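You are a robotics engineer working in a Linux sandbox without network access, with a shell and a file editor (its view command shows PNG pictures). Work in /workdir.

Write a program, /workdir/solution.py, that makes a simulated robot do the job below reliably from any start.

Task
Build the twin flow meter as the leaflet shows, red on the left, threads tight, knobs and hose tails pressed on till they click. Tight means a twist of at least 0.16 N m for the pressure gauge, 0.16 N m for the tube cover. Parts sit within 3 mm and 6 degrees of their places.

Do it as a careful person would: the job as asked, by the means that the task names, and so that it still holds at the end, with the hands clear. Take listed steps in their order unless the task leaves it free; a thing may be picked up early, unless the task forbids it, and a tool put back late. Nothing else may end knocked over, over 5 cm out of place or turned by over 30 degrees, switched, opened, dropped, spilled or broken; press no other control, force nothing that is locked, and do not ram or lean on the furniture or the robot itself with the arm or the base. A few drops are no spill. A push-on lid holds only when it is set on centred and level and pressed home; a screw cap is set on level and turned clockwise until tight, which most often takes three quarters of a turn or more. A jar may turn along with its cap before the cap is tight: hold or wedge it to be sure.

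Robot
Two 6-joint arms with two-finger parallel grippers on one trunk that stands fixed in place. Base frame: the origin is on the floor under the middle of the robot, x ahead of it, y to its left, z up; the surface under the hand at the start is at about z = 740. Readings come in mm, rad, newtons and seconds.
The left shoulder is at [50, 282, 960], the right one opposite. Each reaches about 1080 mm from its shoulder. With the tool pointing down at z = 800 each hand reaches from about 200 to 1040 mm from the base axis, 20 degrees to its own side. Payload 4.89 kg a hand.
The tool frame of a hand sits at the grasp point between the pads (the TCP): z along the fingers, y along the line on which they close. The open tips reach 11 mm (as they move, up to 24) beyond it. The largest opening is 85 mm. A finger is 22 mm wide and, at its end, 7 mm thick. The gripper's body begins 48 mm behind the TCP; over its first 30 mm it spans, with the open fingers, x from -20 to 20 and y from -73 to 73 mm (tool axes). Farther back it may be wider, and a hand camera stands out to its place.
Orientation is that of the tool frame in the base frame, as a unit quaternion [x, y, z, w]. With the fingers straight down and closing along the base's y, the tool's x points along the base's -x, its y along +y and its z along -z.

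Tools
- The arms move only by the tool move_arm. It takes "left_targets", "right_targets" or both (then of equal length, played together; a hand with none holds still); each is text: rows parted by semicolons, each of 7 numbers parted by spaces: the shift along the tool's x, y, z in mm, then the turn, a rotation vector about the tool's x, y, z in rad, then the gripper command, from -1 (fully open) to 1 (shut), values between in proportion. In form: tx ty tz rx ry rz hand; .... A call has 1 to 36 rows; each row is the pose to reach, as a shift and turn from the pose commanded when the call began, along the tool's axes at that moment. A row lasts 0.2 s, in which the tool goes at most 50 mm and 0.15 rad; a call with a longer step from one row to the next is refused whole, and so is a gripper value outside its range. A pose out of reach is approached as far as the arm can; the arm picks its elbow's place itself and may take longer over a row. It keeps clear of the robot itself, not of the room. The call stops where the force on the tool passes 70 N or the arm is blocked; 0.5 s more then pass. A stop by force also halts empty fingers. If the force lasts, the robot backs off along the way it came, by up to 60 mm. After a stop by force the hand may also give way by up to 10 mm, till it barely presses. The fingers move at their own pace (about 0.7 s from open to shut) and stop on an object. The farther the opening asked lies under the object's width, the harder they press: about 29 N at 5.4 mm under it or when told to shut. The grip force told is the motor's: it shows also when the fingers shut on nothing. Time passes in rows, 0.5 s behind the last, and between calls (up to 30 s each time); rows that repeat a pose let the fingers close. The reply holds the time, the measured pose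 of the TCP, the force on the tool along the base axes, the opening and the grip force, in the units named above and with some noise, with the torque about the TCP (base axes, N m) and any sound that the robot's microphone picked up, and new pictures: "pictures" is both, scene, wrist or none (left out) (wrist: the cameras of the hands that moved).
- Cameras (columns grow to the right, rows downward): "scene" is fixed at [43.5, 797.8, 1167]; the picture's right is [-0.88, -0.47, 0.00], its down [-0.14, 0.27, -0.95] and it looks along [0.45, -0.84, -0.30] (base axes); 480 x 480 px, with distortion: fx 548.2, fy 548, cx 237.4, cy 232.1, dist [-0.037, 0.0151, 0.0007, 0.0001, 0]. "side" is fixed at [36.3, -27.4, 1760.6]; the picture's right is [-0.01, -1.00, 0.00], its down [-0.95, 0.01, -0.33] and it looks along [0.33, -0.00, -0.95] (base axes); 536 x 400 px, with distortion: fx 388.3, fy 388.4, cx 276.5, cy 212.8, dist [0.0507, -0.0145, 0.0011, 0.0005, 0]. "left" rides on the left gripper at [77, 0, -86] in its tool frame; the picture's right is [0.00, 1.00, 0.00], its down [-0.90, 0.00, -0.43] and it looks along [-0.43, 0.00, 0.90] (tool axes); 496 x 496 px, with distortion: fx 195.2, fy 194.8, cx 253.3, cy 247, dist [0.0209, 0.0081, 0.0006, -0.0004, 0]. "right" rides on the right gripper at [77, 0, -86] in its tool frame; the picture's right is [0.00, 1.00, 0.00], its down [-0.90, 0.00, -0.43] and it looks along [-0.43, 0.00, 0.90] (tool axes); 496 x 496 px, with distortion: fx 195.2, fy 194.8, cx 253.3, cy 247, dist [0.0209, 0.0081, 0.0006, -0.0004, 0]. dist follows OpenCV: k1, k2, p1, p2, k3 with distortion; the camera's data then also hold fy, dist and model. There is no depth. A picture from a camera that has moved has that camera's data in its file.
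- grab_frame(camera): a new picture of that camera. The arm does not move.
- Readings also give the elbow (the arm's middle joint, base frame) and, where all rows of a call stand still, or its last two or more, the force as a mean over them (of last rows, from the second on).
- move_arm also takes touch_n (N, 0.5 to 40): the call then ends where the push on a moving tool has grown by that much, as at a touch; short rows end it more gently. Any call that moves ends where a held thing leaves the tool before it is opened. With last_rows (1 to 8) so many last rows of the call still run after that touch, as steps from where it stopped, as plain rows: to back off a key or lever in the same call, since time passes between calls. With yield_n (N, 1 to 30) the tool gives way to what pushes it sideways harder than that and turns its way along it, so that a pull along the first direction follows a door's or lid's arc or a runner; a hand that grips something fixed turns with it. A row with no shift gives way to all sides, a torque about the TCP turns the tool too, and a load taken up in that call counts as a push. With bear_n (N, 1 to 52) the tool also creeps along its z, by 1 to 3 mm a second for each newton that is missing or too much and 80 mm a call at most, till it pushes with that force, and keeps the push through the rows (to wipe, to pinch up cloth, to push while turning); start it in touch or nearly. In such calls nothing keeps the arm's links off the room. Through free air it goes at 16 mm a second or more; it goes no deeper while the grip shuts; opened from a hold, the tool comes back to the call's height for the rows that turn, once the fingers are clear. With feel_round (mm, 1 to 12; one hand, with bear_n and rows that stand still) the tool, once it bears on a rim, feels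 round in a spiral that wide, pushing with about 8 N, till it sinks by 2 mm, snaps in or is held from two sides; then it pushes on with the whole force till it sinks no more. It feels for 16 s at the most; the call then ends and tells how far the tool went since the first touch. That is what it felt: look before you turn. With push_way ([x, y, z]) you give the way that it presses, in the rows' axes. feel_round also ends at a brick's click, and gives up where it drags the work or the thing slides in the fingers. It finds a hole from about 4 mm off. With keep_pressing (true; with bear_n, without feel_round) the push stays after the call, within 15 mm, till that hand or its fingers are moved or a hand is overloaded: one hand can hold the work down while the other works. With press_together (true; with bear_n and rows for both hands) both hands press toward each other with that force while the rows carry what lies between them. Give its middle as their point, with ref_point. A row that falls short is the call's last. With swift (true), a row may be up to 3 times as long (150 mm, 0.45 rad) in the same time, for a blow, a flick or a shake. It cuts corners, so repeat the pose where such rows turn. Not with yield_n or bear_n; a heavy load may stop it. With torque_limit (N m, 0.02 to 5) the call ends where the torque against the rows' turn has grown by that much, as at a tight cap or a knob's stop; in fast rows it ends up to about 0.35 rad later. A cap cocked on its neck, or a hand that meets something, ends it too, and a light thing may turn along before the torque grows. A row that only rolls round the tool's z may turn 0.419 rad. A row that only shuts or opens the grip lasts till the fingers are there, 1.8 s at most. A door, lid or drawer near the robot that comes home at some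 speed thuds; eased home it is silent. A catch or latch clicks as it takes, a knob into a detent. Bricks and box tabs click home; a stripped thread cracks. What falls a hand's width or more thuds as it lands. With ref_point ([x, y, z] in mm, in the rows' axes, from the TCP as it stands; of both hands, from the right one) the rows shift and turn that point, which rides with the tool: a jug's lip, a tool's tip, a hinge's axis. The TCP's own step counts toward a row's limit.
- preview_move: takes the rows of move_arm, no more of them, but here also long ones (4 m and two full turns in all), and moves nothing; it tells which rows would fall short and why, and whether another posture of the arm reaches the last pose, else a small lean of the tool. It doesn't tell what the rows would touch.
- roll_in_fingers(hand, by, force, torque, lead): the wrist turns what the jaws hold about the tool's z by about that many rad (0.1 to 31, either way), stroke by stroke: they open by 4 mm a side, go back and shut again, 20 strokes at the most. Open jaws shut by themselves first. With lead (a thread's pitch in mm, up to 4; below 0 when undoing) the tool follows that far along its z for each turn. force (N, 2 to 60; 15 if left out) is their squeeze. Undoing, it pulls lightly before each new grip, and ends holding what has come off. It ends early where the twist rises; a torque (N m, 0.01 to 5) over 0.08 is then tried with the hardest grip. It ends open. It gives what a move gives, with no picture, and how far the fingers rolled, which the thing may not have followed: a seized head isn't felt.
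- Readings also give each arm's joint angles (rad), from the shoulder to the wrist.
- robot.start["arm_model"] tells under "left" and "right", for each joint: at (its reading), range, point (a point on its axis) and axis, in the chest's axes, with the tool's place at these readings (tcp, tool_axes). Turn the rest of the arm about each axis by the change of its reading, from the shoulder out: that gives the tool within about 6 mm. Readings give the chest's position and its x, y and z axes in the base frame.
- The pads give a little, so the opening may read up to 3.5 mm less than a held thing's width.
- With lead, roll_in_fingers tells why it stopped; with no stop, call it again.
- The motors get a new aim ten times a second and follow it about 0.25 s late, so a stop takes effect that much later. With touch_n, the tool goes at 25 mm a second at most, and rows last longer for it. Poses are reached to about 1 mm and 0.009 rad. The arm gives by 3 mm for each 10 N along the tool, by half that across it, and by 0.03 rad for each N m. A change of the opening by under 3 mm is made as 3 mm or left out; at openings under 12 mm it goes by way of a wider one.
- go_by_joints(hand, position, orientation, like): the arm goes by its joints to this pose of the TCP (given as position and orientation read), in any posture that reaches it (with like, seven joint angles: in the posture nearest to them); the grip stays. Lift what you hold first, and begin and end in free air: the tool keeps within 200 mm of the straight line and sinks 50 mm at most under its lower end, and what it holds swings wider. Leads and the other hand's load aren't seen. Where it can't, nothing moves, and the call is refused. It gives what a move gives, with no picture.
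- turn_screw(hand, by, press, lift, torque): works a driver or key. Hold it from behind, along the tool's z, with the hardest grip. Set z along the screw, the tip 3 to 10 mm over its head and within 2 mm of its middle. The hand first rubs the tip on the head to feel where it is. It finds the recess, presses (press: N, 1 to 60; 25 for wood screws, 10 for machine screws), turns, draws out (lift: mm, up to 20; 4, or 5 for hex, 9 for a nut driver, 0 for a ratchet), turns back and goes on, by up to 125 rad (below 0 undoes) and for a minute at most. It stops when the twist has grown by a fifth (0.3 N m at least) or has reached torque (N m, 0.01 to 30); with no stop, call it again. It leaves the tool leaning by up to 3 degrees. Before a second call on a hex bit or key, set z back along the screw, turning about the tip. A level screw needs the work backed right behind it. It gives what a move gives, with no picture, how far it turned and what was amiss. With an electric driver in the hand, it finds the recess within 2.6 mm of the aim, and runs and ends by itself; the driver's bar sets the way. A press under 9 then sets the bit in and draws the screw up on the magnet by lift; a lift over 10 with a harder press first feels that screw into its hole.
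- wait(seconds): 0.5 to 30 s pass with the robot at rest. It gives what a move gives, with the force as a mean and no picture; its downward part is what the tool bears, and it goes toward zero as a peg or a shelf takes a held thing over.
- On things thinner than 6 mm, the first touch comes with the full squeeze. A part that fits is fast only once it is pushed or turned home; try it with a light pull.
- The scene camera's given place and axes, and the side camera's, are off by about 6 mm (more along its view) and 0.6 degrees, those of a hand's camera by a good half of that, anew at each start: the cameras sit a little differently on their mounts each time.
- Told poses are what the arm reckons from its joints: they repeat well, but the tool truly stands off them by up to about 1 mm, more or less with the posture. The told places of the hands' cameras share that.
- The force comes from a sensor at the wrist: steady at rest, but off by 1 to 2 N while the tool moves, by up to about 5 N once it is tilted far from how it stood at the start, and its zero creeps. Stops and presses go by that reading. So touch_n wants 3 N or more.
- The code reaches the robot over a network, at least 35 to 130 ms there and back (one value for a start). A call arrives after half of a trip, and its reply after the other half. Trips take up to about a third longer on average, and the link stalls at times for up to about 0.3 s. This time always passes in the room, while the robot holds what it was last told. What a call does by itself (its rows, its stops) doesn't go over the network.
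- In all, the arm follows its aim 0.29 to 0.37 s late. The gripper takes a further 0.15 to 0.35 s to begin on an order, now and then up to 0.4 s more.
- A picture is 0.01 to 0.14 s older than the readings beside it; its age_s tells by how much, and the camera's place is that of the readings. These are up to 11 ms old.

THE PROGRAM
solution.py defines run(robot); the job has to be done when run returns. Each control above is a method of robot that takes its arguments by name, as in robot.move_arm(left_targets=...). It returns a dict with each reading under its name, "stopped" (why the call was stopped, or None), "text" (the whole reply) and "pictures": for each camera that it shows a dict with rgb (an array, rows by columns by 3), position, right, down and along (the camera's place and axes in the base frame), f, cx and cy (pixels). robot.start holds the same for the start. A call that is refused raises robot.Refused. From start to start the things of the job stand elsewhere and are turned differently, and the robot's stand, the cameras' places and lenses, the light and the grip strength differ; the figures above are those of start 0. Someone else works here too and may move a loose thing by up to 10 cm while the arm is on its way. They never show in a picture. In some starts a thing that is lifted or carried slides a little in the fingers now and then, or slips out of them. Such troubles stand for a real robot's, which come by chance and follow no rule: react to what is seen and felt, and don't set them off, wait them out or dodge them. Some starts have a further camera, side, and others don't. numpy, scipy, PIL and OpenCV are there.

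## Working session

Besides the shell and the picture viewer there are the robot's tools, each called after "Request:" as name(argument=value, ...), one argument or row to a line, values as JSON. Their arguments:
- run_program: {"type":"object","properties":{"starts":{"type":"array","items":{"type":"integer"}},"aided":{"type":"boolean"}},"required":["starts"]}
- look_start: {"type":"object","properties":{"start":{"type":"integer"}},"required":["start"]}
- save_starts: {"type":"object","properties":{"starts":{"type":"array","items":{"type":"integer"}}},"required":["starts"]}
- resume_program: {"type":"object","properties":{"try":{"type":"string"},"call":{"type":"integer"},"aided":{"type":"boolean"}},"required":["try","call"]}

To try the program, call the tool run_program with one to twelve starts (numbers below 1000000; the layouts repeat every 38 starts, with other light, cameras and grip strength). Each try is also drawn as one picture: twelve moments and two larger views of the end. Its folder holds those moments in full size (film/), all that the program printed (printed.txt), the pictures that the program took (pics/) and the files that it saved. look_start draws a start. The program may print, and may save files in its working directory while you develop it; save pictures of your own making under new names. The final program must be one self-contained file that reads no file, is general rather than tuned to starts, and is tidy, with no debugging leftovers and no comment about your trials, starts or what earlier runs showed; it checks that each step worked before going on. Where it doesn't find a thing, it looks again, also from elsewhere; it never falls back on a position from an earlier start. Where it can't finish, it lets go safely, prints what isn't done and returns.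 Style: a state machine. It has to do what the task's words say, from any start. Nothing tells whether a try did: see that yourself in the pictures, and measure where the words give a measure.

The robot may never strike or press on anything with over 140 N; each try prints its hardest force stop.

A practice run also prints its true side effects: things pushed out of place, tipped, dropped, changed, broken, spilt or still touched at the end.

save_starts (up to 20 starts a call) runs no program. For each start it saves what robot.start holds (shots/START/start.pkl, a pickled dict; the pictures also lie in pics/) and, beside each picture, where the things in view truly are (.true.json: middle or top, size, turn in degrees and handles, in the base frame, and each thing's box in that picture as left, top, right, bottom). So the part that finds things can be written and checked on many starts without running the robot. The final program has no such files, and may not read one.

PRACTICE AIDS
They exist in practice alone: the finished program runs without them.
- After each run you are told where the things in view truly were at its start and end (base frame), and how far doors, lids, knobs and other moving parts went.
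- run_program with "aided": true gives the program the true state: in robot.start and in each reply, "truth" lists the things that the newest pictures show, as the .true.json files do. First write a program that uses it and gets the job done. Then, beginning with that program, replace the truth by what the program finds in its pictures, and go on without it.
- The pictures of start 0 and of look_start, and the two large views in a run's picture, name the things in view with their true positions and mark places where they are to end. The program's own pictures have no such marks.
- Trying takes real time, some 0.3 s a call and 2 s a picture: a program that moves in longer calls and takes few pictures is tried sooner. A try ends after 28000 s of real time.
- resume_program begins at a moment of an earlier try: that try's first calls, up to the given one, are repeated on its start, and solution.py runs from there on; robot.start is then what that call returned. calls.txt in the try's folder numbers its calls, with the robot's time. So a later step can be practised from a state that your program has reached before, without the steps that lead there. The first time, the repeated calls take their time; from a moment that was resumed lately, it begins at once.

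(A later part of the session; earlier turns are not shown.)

```bash
cd /workdir; ls; ls dev src; wc -l src/*.py; cat dev/build.sh dev/try.sh; cat dev/trace.py
```

```text
Context 6: uint8 views, no slipped_load, blockers (obstacles), withdraw, peer() close look for lying filter. dev/surveys.py survey(run), dev/t_seat.py. Neighbours' things are the same in all layouts; clutter map finds them.
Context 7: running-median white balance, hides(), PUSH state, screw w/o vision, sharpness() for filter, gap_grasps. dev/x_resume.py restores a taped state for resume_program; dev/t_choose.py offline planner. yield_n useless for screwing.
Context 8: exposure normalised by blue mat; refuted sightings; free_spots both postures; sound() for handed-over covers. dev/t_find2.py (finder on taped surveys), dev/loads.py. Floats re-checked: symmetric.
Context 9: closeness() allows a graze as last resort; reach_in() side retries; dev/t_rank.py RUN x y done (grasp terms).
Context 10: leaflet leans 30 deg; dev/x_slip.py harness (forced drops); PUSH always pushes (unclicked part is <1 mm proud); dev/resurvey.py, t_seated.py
dev
pics
runs
shots
solution.py
src
start0
dev:
__pycache__
ba.py
ba0.pkl
ba1.pkl
ba2.py
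ba3.py
base.py
blk.py
build.sh
collect.py
data.py
ed.py
geo.py
layouts.py
lg.sh
loads.py
main.py
mo.py
moves.py
replay.py
resurvey.py
snap.py
strays.py
surveys.py
t_cal.py
t_check.py
t_choose.py
t_close.py
t_clutter.py
t_find.py
t_find2.py
t_load.py
t_near.py
t_plan.py
t_poses.py
t_rank.py
t_seat.py
t_seated.py
t_sense.py
t_track.py
t_why.py
tape.py
trace.py
try.sh
vis.py
vw.py
x_drop.py
x_look.py
x_peer.py
x_port.py
x_resume.py
x_slip.py
x_yield.py

src:
a_geometry.py
b_kit.py
c_arms.py
d_views.py
e_parts.py
f_bench.py
g_grasps.py
h_job.py
   117 src/a_geometry.py
   181 src/b_kit.py
   250 src/c_arms.py
   256 src/d_views.py
   190 src/e_parts.py
   244 src/f_bench.py
   231 src/g_grasps.py
   649 src/h_job.py
  2118 total
#!/bin/bash
cd /workdir && cat src/[a-z]_*.py > dev/main.py && python3 -c "import ast;ast.parse(open('dev/main.py').read())"
#!/bin/bash
# solution.py = program + tracer (+ optional extra file)
cd /workdir && bash dev/build.sh && cat dev/main.py dev/trace.py $1 > solution.py && python3 -c "import solution" && wc -l dev/main.py


# ---- development tracer (not part of the final file)
import pickle as _pickle, time as _time, traceback as _tb
_NAMES={'pressure gauge':GAUGE,'tube cover':COVER,'red valve knob':RED_KNOB,'green valve knob':GREEN_KNOB,'flow tube':TUBE,'hose tail':TAIL,'sintered filter':FILTER,'red float':RED_FLOAT,'green float':GREEN_FLOAT}
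def _r(v,n=1): return np.round(np.asarray(v,float),n).tolist()
def _pp(p): return p and (p.kind.name,p.foot.copy(),p.axis.copy(),float(p.quality))
def _snap(j,state):
    b=j.bench
    return dict(state=state,step=len(STEPS)-len(j.steps),hands={h.name:(h.mount.copy(),_pp(h.load)) for h in j.arms.hands},block=b and block_state(b.block),mat=b and tuple(b.mat),
        loose=b and [_pp(p) for p in b.loose],part=_pp(j.part),entered=j.progress.entered,fastened=j.progress.fastened)
class _Spy:
    def __init__(s,robot):
        s.robot=robot; s.start=robot.start; s.Refused=robot.Refused; s.log=open('log.txt','w',buffering=1); s.tape=open('tape.pkl','wb'); s.n=0; s.t=0; s.truth=[]; s.shots=0; s.state=None
        s.keep('start',{},robot.start)
    def say(s,*a): print(*a,file=s.log)
    def keep(s,name,kw,r):
        r=dict(r); j=s.__dict__.get('job')
        if name=='grab_frame' and j: r['snap']=_snap(j,s.state)
        r['pictures']={k:dict(p,rgb=cv2.imencode('.png',p['rgb'][:376])[1]) for k,p in (r.get('pictures') or {}).items() if name!='start'}
        _pickle.dump((name,kw,r),s.tape); s.tape.flush()
    def __getattr__(s,name):
        def call(**kw):
            s.n+=1
            try: r=getattr(s.robot,name)(**kw)
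            except s.Refused as e: s.say('    REFUSED',name,e); s.keep(name,kw,{'refused':str(e)}); raise
            s.keep(name,kw,r); s.t=r.get('time_s',s.t)
            if name=='grab_frame': s.truth=r.get('truth',[]); s.shots+=1
            if name=='preview_move' and 'fall short' in r['text']: s.say('    #%d preview:'%s.n,r['text'][r['text'].index('fall short')-15:][:200].replace('\n',' '))
            if name=='move_arm':
                o={k:v for k,v in kw.items() if 'targets' not in k and k not in('swift','push_way')}
                notes=[l[:110] for l in r['text'].splitlines() if l.startswith(('heard','stopped')) or 'went since' in l or 'out of reach' in l]
                notes=[l.replace('the force on the tool changed by as much as was asked','touch').split('; the comm')[0] for l in notes]
                for h in ('left','right'):
                    if h+'_targets' in kw:
                        s.say('    #%d %.1f %s%d %s w%.1f F%s Tz%.2f'%(s.n,s.t,h[0],kw[h+'_targets'].count(';')+1,_r(r[h+'_position']),r[h+'_width'],_r(r[h+'_contact_force'],0),r[h+'_wrist_torque'][2]),o or '',*notes)
            return r
        return call
    def err(s,p):
        T=[t for t in s.truth if _NAMES.get(t['name']) is p.kind]
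        if not T: return 'no truth'
        t=min(T,key=lambda t:norm(p.middle-t['centre'])); return 'err%s lean %.0f/%s'%(_r(p.middle-t['centre']),p.lean,t['tilt'])
def _wrap(obj,name,after):
    f=getattr(obj,name)
    def g(*a,**k):
        r=f(*a,**k); after(r,*a); return r
    setattr(obj,name,g)
def run(robot):
    global is_seated,sharpness
    spy=_Spy(robot); job=Job(spy); spy.job=job; say=spy.say; depth=[0]
    def traced(state,f):
        def g():
            if depth[0]: return f()
            say('%s %s #%d t%.0f pic%d %s'%(state.name,job.step if job.steps else '',spy.n,spy.t,spy.shots,job.hand.name if job.hand else '')); depth[0]=1; spy.state=state.name
            try: return f()
            except Trouble as e: say('  TROUBLE',e); raise
            except Exception: say(_tb.format_exc()); raise
            finally: depth[0]=0
        return g
    def grasp(g): return g and '%s c%.0f tilt%.0f w%.0f+%.0f'%(g.purpose.name,g.cost,degrees_between(g.pose.axes[:,2],-UP),g.width,g.gap-g.width)
    _wrap(job,'map',lambda r:say('  block',_r(block_state(job.bench.block)),'found',[(p.kind.name,_r(p.middle-job.middle,0),round(p.lean),round(float(p.quality),2)) for p in job.bench.loose]))
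    _wrap(job,'choose',lambda r:job.steps and say('  chose',job.hand.name,grasp(job.grasp),_r(job.part.middle-job.middle,0)))
    _wrap(job,'inspect',lambda r:say('  seen q%.2f'%job.part.quality,spy.err(job.part),grasp(job.grasp)))
    _wrap(job,'locate_block',lambda r,v:say('  block',_r(block_state(job.bench.block)[[0,1,3]]),'q%.2f'%fit_edges([v],block_outline,block_state(job.bench.block),(.01,)*4,(1.5,)).quality))
    _wrap(job,'locate_block',lambda r,v:job.hand.load and spy.state=='SEAT' and say('  load',spy.err(job.hand.load.carried_to(job.hand.pose))))
    old=sharpness
    def sharpness(part,view):
        r=old(part,view); say('  sharp %.3f'%r); return r
    old2=is_seated
    def is_seated(step,block,view):
        r=old2(step,block,view); say('  seated',r,spy.err(step.part(step.home).carried_to(block))); return r
    for st in State:
        if st is not State.DONE: setattr(job,st.name.lower(),traced(st,getattr(job,st.name.lower())))
    if 'SETUP' in globals(): SETUP(job)
    job.run(); say('END t%.0f'%spy.t,'left to do',len(job.steps))
```

```bash
cd /workdir; cat src/a_geometry.py src/b_kit.py src/c_arms.py
```

```text
"""Builds the twin flow meter with two arms and their hand cameras.

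The job is a state machine (class Job, at the end of the file). It finds the
block, calibrates both hand cameras on it, surveys the bench, and then takes
the leaflet's steps in order: locate a part, pick it, pass it to the other hand
if it lies on its side, seat it, press or screw it home, and check it.

Lengths are in mm, angles in rad unless a name says degrees, forces in N.
"""
import copy
import heapq
import itertools
import math
from dataclasses import dataclass
from enum import Enum, auto
from functools import cache, partial
from typing import NamedTuple

import cv2
import numpy as np
from scipy import ndimage
from scipy.spatial.transform import Rotation

AHEAD, LEFT, UP = np.eye(3)


class Trouble(Exception):
    """A step did not go as planned; the job recovers and tries again."""


class Lost(Trouble):
    """Something is not where it was thought to be; the job surveys the bench anew."""


# --------------------------------------------------------------------------
# Geometry
# --------------------------------------------------------------------------

def norm(vectors):
    return np.sqrt(np.sum(np.square(vectors), axis=-1))


def unit(vectors):
    return vectors / np.maximum(norm(vectors), 1e-9)[..., None]


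def turn(rotation_vector):
    return Rotation.from_rotvec(rotation_vector).as_matrix()


def frame(z, x):
    """Axes with the given z, and with x as near to the given x as can be."""
    z = unit(z)
    x = unit(x - z * (x @ z))
    return np.column_stack([x, np.cross(z, x), z])


def upright_frame(z):
    """Axes with the given z and a level y."""
    return frame(z, UP if abs(z[2]) < 0.999 else AHEAD)


def heading(degrees):
    return np.array([math.cos(math.radians(degrees)), math.sin(math.radians(degrees)), 0.0])


def circle(count):
    return np.array([heading(360 * index / count) for index in range(count)])


def downward(degrees=180):
    """The tool pointing down, with its camera toward that heading."""
    return frame(-UP, heading(degrees))


def degrees_between(a, b):
    return math.degrees(math.acos(np.clip(a @ b, -1, 1)))


def angle_between(axes, other_axes):
    return math.acos(np.clip((np.sum(axes * other_axes) - 1) / 2, -1, 1))


def lattice(xs, ys, zs):
    """All points with these coordinates, indexed by x, y and z."""
    return np.stack(np.meshgrid(xs, ys, zs, indexing="ij"), -1).astype(float)


def box_distance(points, low, high):
    outside = np.maximum(np.subtract(low, points), np.subtract(points, high))
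    return norm(np.maximum(outside, 0)) + np.minimum(outside.max(-1), 0)


def cylinder_distance(points, foot, axis, length, radius):
    along = (points - foot) @ axis
    radial = norm(points - foot - along[..., None] * axis) - radius
    axial = np.maximum(-along, along - length)
    return np.hypot(np.maximum(radial, 0), np.maximum(axial, 0)) + np.minimum(np.maximum(radial, axial), 0)


class Pose(NamedTuple):
    place: np.ndarray
    axes: np.ndarray

    def to_base(self, points):
        return self.place + np.asarray(points, float) @ self.axes.T

    def to_local(self, points):
        return (points - self.place) @ self.axes

    def shifted(self, offset):
        return Pose(self.place + offset, self.axes)

    def backed(self, distance):
        return self.shifted(-distance * self.axes[:, 2])


# --------------------------------------------------------------------------
# The kit: shapes of the parts and of the block
# --------------------------------------------------------------------------

class Piece(NamedTuple):
    """A round section of a part, from low to high along its axis, with the roundings of its two rims."""
    low: float
    high: float
    radius: float
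    colour: str
    roundings: tuple = (0.5, 0.5)


@dataclass(eq=False)
class Kind:
    """A sort of part. Heights run along its axis from the end that goes down."""
    name: str
    pieces: list
    marker_index: int        # of the piece by whose colour it is spotted
    least_quality: float     # how like the pictures it must be to count as found
    end_grip: float          # height of the finger tips when it is held from its top
    side_grips: tuple        # heights of the pads' middle when it is held from the side to be passed on
    most_lean: float         # degrees by which it may lean and still be taken from its top
    sunk: float = 0          # height up to which its holder hides it
    symmetric: bool = False  # whether either end may go down

    def __post_init__(self):
        self.length = max(piece.high for piece in self.pieces)
        self.widest = max(self.pieces, key=lambda piece: piece.radius)
        self.radius = self.widest.radius
        self.marker = self.pieces[self.marker_index]
        self.marker_height = (self.marker.low + self.marker.high) / 2
        rows = [row for piece in self.pieces for row in self.outline_rows(piece)]
        self.template = np.array([numbers for numbers, _ in rows], np.float32).T
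        colours = np.array([colour for _, colour in rows])
        self.colours = tuple((name, colours == name) for name in np.unique(colours))

    def outline_rows(self, piece):
        """Rows of height, radius, rounding, end, spread and flare; see silhouette()."""
        span = piece.high - piece.low
        heights = np.linspace(piece.low + 3, piece.high - 3, min(round(span / 4), 9))
        rows = [(height, piece.radius, 0, 0, 0, side) for height in heights for side in (-1, 1)]
        for end, height, rounding in zip((-1, 1), piece[:2], piece.roundings):
            if any(other.low < height + end * 0.1 < other.high and other.radius > piece.radius - 1.5
                   and other.colour != "clear" and span > 1 for other in self.pieces):
                continue
            rim = (height - end * rounding, piece.radius, rounding, end)
            rows += [(*rim, math.tan(angle), 0) for angle in np.linspace(-1, 1, 3 + int(piece.radius / 3))]
            rows += [(*rim, 2 * side, side) for side in (-1, 1)]
        return [(row, piece.colour) for row in rows]

    def radii(self, heights):
        return np.max([np.where((piece.low <= heights) & (heights <= piece.high), piece.radius, 0)
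                       for piece in self.pieces], axis=0)


def knob(colour):
    return Kind(colour + " knob", [Piece(0, 18, 13.3, colour, (1.5, 1.5))], 0, 0.45, 5, (-4.5,), 40)


def flow_float(colour):
    return Kind(colour + " float", [Piece(0, 18, 5.1, colour, (2.5, 2.5))], 0, 0.3, 9, (-3.5,), 15, symmetric=True)


RED_KNOB, GREEN_KNOB = knob("red"), knob("green")
RED_FLOAT, GREEN_FLOAT = flow_float("red"), flow_float("green")
FILTER = Kind("filter", [Piece(0, 18, 5.3, "bronze", (2.5, 0.3))], 0, 0.4, 9, (-3.5,), 15)
TAIL = Kind("hose tail", [Piece(0, 14.5, 4.9, "brass", (1.5, 0)), Piece(14.5, 24.5, 8.7, "brass"),
                          Piece(24.5, 46, 3.8, "brass")], 1, 0.4, 28, (14, 10, 18, 21), 20, 14)
GAUGE = Kind("gauge", [Piece(0, 10, 5.7, "brass"), Piece(10, 20, 8.7, "brass"), Piece(20, 41.7, 25, "dark"),
                       Piece(41.7, 42, 23.5, "white", (0, 0))], 3, 0.35, 23, (5, 4), 50)
TUBE = Kind("flow tube", [Piece(0, 22, 9, "white"), Piece(22, 85, 9, "clear")], 0, 0.4, 62, (30, 15, 45), 15, 16)
COVER = Kind("tube cover", [Piece(0, 15, 19.5, "dark", (1, 1)), Piece(15, 103, 18, "clear", (0, 9))],
             0, 0.2, 75, (45, 30, 58), 15)


@dataclass(eq=False)
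class Part:
    """A part at its foot and axis: in the base frame, or in the tool frame while it is held."""
    kind: Kind
    foot: np.ndarray
    axis: np.ndarray
    quality: float = 1.0
    seen_in: tuple = ()      # the views that show it where it is

    def at(self, height):
        return self.foot + np.multiply.outer(height, self.axis)

    @property
    def middle(self):
        return self.at(self.kind.length / 2)

    @property
    def lean(self):
        return degrees_between(self.axis, UP)

    def flipped(self):
        return Part(self.kind, self.at(self.kind.length), -self.axis, self.quality)

    def turn_round(self):
        self.foot, self.axis = self.at(self.kind.length), -self.axis

    def held_in(self, pose):
        return Part(self.kind, pose.to_local(self.foot), self.axis @ pose.axes, self.quality)

    def carried_to(self, pose):
        return Part(self.kind, pose.to_base(self.foot), pose.axes @ self.axis, self.quality)

    def distance(self, points):
        return np.min([cylinder_distance(points, self.at(piece.low), self.axis, piece.high - piece.low, piece.radius)
                       for piece in self.kind.pieces], axis=0)

    def points(self):
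        """Points on its surface."""
        heights = np.linspace(0, self.kind.length, 2 + round(self.kind.length / 6))
        ring = circle(8) @ upright_frame(self.axis).T
        return (self.at(heights)[:, None] + self.kind.radii(heights)[:, None, None] * ring).reshape(-1, 3)

    def extent(self):
        """Heights of its lowest and highest point."""
        rims = [self.at(height)[2] + side * piece.radius * norm(self.axis[:2])
                for piece in self.kind.pieces for height in piece[:2] for side in (-1, 1)]
        return min(rims), max(rims)


# The block's frame has its origin in the middle of its top, x toward the inlet and y to the left.
BLOCK_HEIGHT, MAT_HEIGHT = 36.0, 10.0
FLAT_SPOT = (-29.0, 0.0)
BLOCK_BOXES = [((-47.5, -105, -36), (47.5, 105, 0)), ((47.5, -9, -28), (68, 9, -8))]
FITTINGS = [(20, 0, 30, 11)] + [(x, side * y, height, radius) for side in (1, -1) for x, y, height, radius in
                                ((24, 66, 12, 14), (-28, 88, 16.5, 9.5), (-28, 45, 8, 10), (-28, 45, 21, 3.5))]


class Fastening(Enum):
    PRESS = auto()
    SCREW = auto()
    STAND = auto()
    DROP = auto()


class Step(NamedTuple):
    """Where a part goes on the block. The heights are those of its foot above the block's top."""
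    kind: Kind
    x: float
    y: float
    approach: float      # where it is brought to, clear of everything
    rim: float           # where it rests if it misses its way in
    entered: float       # where a light push brings it, or where it is let go to drop in
    home: float
    fastening: Fastening

    def __str__(self):
        return {1: "left ", 0: "", -1: "right "}[np.sign(self.y)] + self.kind.name

    def part(self, height):
        return Part(self.kind, np.array([self.x, self.y, height], float), UP)


STEPS = [
    Step(RED_KNOB, -28, 45, 31, 21, 13, 8, Fastening.PRESS),
    Step(GREEN_KNOB, -28, -45, 31, 21, 13, 8, Fastening.PRESS),
    Step(TAIL, -28, 88, 27, 16.5, 7, 2, Fastening.PRESS),
    Step(TAIL, -28, -88, 27, 16.5, 7, 2, Fastening.PRESS),
    Step(FILTER, 20, 0, 40, 30, 22.5, 0, Fastening.DROP),
    Step(GAUGE, 20, 0, 40, 30, 24, 20, Fastening.SCREW),
    Step(TUBE, 24, 66, 22, 12, 0, 0, Fastening.STAND),
    Step(TUBE, 24, -66, 22, 12, 0, 0, Fastening.STAND),
    Step(RED_FLOAT, 24, 66, 95, 85, 77.5, 22, Fastening.DROP),
    Step(GREEN_FLOAT, 24, -66, 95, 85, 77.5, 22, Fastening.DROP),
    Step(COVER, 24, 66, 97, 12, 4.5, 0.5, Fastening.SCREW),
    Step(COVER, 24, -66, 97, 12, 4.5, 0.5, Fastening.SCREW),
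]


def block_distance(block, points):
    local = block.to_local(points)
    boxes = [box_distance(local, low, high) for low, high in BLOCK_BOXES]
    posts = [cylinder_distance(local, np.array([x, y, 0]), UP, height, radius) for x, y, height, radius in FITTINGS]
    return np.min(boxes + posts, axis=0)


# --------------------------------------------------------------------------
# Arms and grippers
# --------------------------------------------------------------------------

FULLY_OPEN = 85.0
ARM_BASE = np.array([60.0, 420.0, 960.0])
UPPER_ARM, FOREARM, WRIST_OFFSET, WRIST_LINK, TOOL_LENGTH = 425.0, 392.0, 134.0, 100.0, 242.0
ROLL_LIMIT = 2.9
BASE_KEEP_OUT = 290.0
PAD_HALF_WIDTH = 11.0
CAMERA_PLACE = np.array([77.0, 0, -86])
BODY_BOXES = [((-40, 40), (-40, 40), (-200, -90)),     # the gripper's body and the wrist
              ((38, 95), (-17, 17), (-122, -78)),      # the camera on its arm
              ((-56, -20), (-19, 19), (-122, -77))]    # the box opposite to it


def tip_length(gap):
    """How far the finger tips reach beyond the TCP at this opening."""
    return math.sqrt(57.5 ** 2 - (37 - (85.3 - min(gap, FULLY_OPEN)) / 2) ** 2) - 33


def finger_boxes(gap):
    """Pads and links of both fingers, as x, y and z ranges in the tool frame."""
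    half, end = gap / 2, tip_length(gap)
    boxes = [((-PAD_HALF_WIDTH, PAD_HALF_WIDTH), (half, half + 7.5), (end - 37.5, end)),
             ((-8, 8), (half, half + 14), (end - 30, end - 6)),
             ((-13.5, 13.5), (half, half + 16), (end - 45, end - 30)),
             ((-13.5, 13.5), (half, half + 26), (end - 60, end - 42)),
             ((-20, 20), (half, max(half + 31, 64)), (-95, end - 58))]
    return boxes + [(x, (-y[1], -y[0]), z) for x, y, z in boxes]


@cache
def hand_points(gap):
    """Points on those surfaces of gripper and camera that can meet something, in the tool frame."""
    points = []
    for box in finger_boxes(gap) + BODY_BOXES:
        spacing = 6 if box[2][1] > -25 else 14
        grid = lattice(*(np.linspace(a, b, max(2, round((b - a) / spacing) + 1)) for a, b in box))
        points += [grid[:, :, -1].reshape(-1, 3), grid[[0, -1]][:, [0, -1], :-1].reshape(-1, 3)]
    return np.vstack(points)


@cache
def tip_points(gap):
    points = hand_points(gap)
    return points[points[:, 2] == points[:, 2].max()]


def hand_distance(pose, gap, points):
    local = pose.to_local(points)
    return np.min([box_distance(local, *zip(*box)) for box in finger_boxes(gap) + BODY_BOXES], axis=0)


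class Hand:
    """One arm: its newest readings, its camera's calibration and what it holds."""

    def __init__(self, name, side):
        self.name, self.side = name, side
        self.mirror = np.array([1, side, 1])
        self.gap = FULLY_OPEN
        self.mount = np.zeros(6)
        self.casts = []
        self.load = None

    def read(self, reply):
        axes = Rotation.from_quat(reply[self.name + "_orientation"]).as_matrix()
        self.pose = self.commanded = Pose(np.array(reply[self.name + "_position"], float), axes)
        self.width = reply[self.name + "_width"]
        self.force = np.array(reply[self.name + "_contact_force"], float)
        self.torque = np.array(reply[self.name + "_wrist_torque"], float)

    def wrist(self, place, z):
        """Wrist centre from the arm's base, pitch axis and wrist axis, mirrored onto the left arm."""
        centre = (place - TOOL_LENGTH * z) * self.mirror - ARM_BASE
        pan = -math.atan2(centre[1], centre[0]) - math.asin(min(1, WRIST_OFFSET / norm(centre[:2])))
        pitch_axis = np.array([math.sin(pan), math.cos(pan), 0])
        return centre, pitch_axis, unit(np.cross(z * self.mirror, pitch_axis))

    def roll(self, pose):
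        """The last joint's angle at this pose."""
        wrist_axis = self.wrist(pose.place, pose.axes[:, 2])[2]
        x, z = pose.axes[:, 0] * self.mirror, pose.axes[:, 2] * self.mirror
        return math.atan2(x @ np.cross(z, wrist_axis), -x @ wrist_axis)

    def rolled(self, place, z, roll):
        """The pose at this place and direction with the last joint at that angle."""
        wrist_axis = self.wrist(place, z)[2]
        x = math.sin(roll) * np.cross(z * self.mirror, wrist_axis) - math.cos(roll) * wrist_axis
        return Pose(place, frame(z, x * self.mirror))

    def wrist_points(self, pose):
        """Middles of the three wrist housings in the base frame."""
        centre, pitch_axis, wrist_axis = self.wrist(pose.place, pose.axes[:, 2])
        second = centre - WRIST_LINK * wrist_axis
        return (np.array([centre, second, second + WRIST_OFFSET * pitch_axis]) + ARM_BASE) * self.mirror

    def turn_in_store(self):
        """How far the last joint can still turn clockwise."""
        return self.roll(self.pose) * self.side + ROLL_LIMIT

    def reaches(self, pose):
        centre, pitch_axis, wrist_axis = self.wrist(pose.place, pose.axes[:, 2])
        span = norm(centre - WRIST_LINK * wrist_axis + WRIST_OFFSET * pitch_axis)
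        nearest = min(norm(centre[:2]), norm((pose.place * self.mirror - ARM_BASE)[:2]))
        return (nearest > BASE_KEEP_OUT and 170 < span < UPPER_ARM + FOREARM - 25
                and abs(pose.axes[:, 2] * self.mirror @ pitch_axis) < 0.95 and abs(self.roll(pose)) < ROLL_LIMIT)

    def line(self, start, goal, step, twist):
        """Poses from start to goal, at most step and twist apart, with the last joint turning evenly."""
        rolls = self.roll(start), self.roll(goal)
        count = max(1, math.ceil(norm(goal.place - start.place) / step))
        while True:
            poses = [self.rolled(start.place + t * (goal.place - start.place),
                                 unit(start.axes[:, 2] + t * (goal.axes[:, 2] - start.axes[:, 2])),
                                 rolls[0] + t * (rolls[1] - rolls[0])) for t in np.linspace(0, 1, count + 1)]
            turns = Rotation.from_matrix([pose.axes for pose in poses])
            largest = (turns[:-1].inv() * turns[1:]).magnitude().max()
            if largest <= twist:
                return poses[1:]
            count = max(count + 1, math.ceil(count * largest / twist))

    def rows(self, path):
        """The text for move_arm of a path of poses and openings."""
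        rows, last = [], np.zeros(3)
        for pose, gap in path:
            twist = Rotation.from_matrix(self.commanded.axes.T @ pose.axes).as_rotvec()
            last = twist + unit(twist) * math.tau * round((last - twist) @ unit(twist) / math.tau)
            numbers = [*self.commanded.to_local(pose.place), *last, np.clip(1 - 2 * gap / FULLY_OPEN, -1, 1)]
            rows.append(" ".join(f"{number:.4f}" for number in numbers))
        return ";".join(rows)

    def hang(self, axes):
        """How far gripper, camera and load hang under the TCP at this orientation."""
        lowest = (hand_points(round(self.width)) @ axes[2]).min()
        if self.load:
            ends = self.load.foot + np.outer([0, self.load.kind.length], self.load.axis)
            lowest = min(lowest, (ends @ axes[2]).min() - self.load.kind.radius * norm((axes @ self.load.axis)[:2]))
        return -lowest


class Arms:
    """Moves the two hands and takes their pictures."""

    def __init__(self, robot):
        self.robot = robot
        self.left, self.right = self.hands = Hand("left", 1), Hand("right", -1)
        self.clicks = 0
        self.read(robot.start)

    def read(self, reply):
        self.reply = reply
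        self.clicks += sum(line.startswith("heard") and ("snap" in line or "click" in line)
                           for line in reply.get("text", "").splitlines())
        for hand in self.hands:
            hand.read(reply)

    def other(self, hand):
        return self.right if hand is self.left else self.left

    def play(self, paths, **options):
        """Runs paths of poses and openings; tells whether a stop that was asked for ended them."""
        length = max(map(len, paths.values()))
        paths = {hand: path + path[-1:] * (length - len(path)) for hand, path in paths.items()}
        for first in range(0, length, 36):
            pieces = {hand: path[first:first + 36] for hand, path in paths.items()}
            targets = {hand.name + "_targets": hand.rows(piece) for hand, piece in pieces.items()}
            try:
                self.read(self.robot.move_arm(**targets, **options))
            except self.robot.Refused as refusal:
                raise Trouble(f"a move was refused: {refusal}")
            stopped = self.reply["stopped"]
            for hand, piece in pieces.items():
                goal, hand.gap = piece[-1]
                held_back = norm(hand.force) > 6 and 1.2 < norm(goal.place - hand.pose.place) < 12
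                if held_back and not stopped and "bear_n" not in options:
                    hand.commanded = goal
            if "out of reach" in self.reply["text"]:
                raise Trouble("a pose was out of reach")
            if stopped and "left the tool" in stopped:
                raise Lost("the part slipped out of the fingers")
            if stopped and {"touch_n", "torque_limit", "feel_round"} & set(options):
                return True
            if stopped:
                raise Trouble(stopped)
        return False

    def glide(self, hand, goal, gap=None, step=45, twist=0.14, **options):
        """A straight move of one hand at an easy pace."""
        gap = hand.gap if gap is None else gap
        return self.play({hand: [(pose, gap) for pose in hand.line(hand.pose, goal, step, twist)]}, **options)

    def swing(self, hand, goal, gap):
        """A swift straight move of an empty hand, for when it has to turn a long way."""
        self.play({hand: [(pose, gap) for pose in hand.line(hand.pose, goal, 50, 0.4) + [goal]]}, swift=True)
        if norm(goal.place - hand.pose.place) > 0.8:
            self.glide(hand, goal)

    def grip(self, hand, gap):
        self.play({hand: [(hand.pose, gap)]})

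    def twist(self, hand, angle, lead=0, **options):
        """Turns the tool clockwise about its own axis, going forward by the lead for each rad."""
        start, angles = hand.commanded, np.linspace(0, angle, math.ceil(abs(angle) / 0.41) + 1)[1:]
        poses = [Pose(start.backed(-lead * angle).place, start.axes @ turn(UP * angle)) for angle in angles]
        return self.play({hand: [(pose, hand.gap) for pose in poses]}, **options)

    def route(self, hand, goal, floor, gap=None):
        """A path that rises till all of the hand is above the floor, crosses over, and comes down on the goal."""
        def lifted(pose):
            return pose.shifted(UP * max(0, floor + hand.hang(pose.axes) - pose.place[2]))

        start, end = lifted(hand.pose), lifted(goal)
        across, upright, twist = (45, 40, 0.25) if hand.load else (95, 60, 0.38)
        poses = [lifted(pose) for pose in hand.line(start, end, across, twist)]
        if end.place[2] > goal.place[2] + 1:
            poses += [end] + hand.line(end, goal, upright, twist)
        path = [(pose, hand.gap if gap is None else gap) for pose in poses + [goal]]
        if start.place[2] > hand.pose.place[2] + 1:
            path = [(pose, hand.gap) for pose in hand.line(hand.pose, start, upright, twist) + [start]] + path
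        return path

    def travel(self, routes):
        """Runs routes swiftly; of two hands, the second waits till the first is out of its way."""
        if len(routes) == 2:
            (_, leading), (follower, path) = routes.items()
            for _ in leading:
                pairs = zip(leading + leading[-1:] * len(path), path + path[-1:] * len(leading))
                if min(norm((a.place - b.place)[:2]) for (a, _), (b, _) in pairs) > 260:
                    break
                path = [(follower.pose, follower.gap)] + path
            routes = {**routes, follower: path}
        self.play(routes, swift=True)

    def falls_short(self, hand, path):
        """Asks the robot whether it could follow a path."""
        every = math.ceil(len(path) / 36)
        try:
            reply = self.robot.preview_move(**{hand.name + "_targets": hand.rows(path[::-every][::-1])})
        except self.robot.Refused:
            return True
        return "fall short" in reply["text"]

    def wait(self, seconds):
        self.read(self.robot.wait(seconds=seconds))

    def look(self, hand):
        return View(hand, self.robot.grab_frame(camera=hand.name)["pictures"][hand.name])
```

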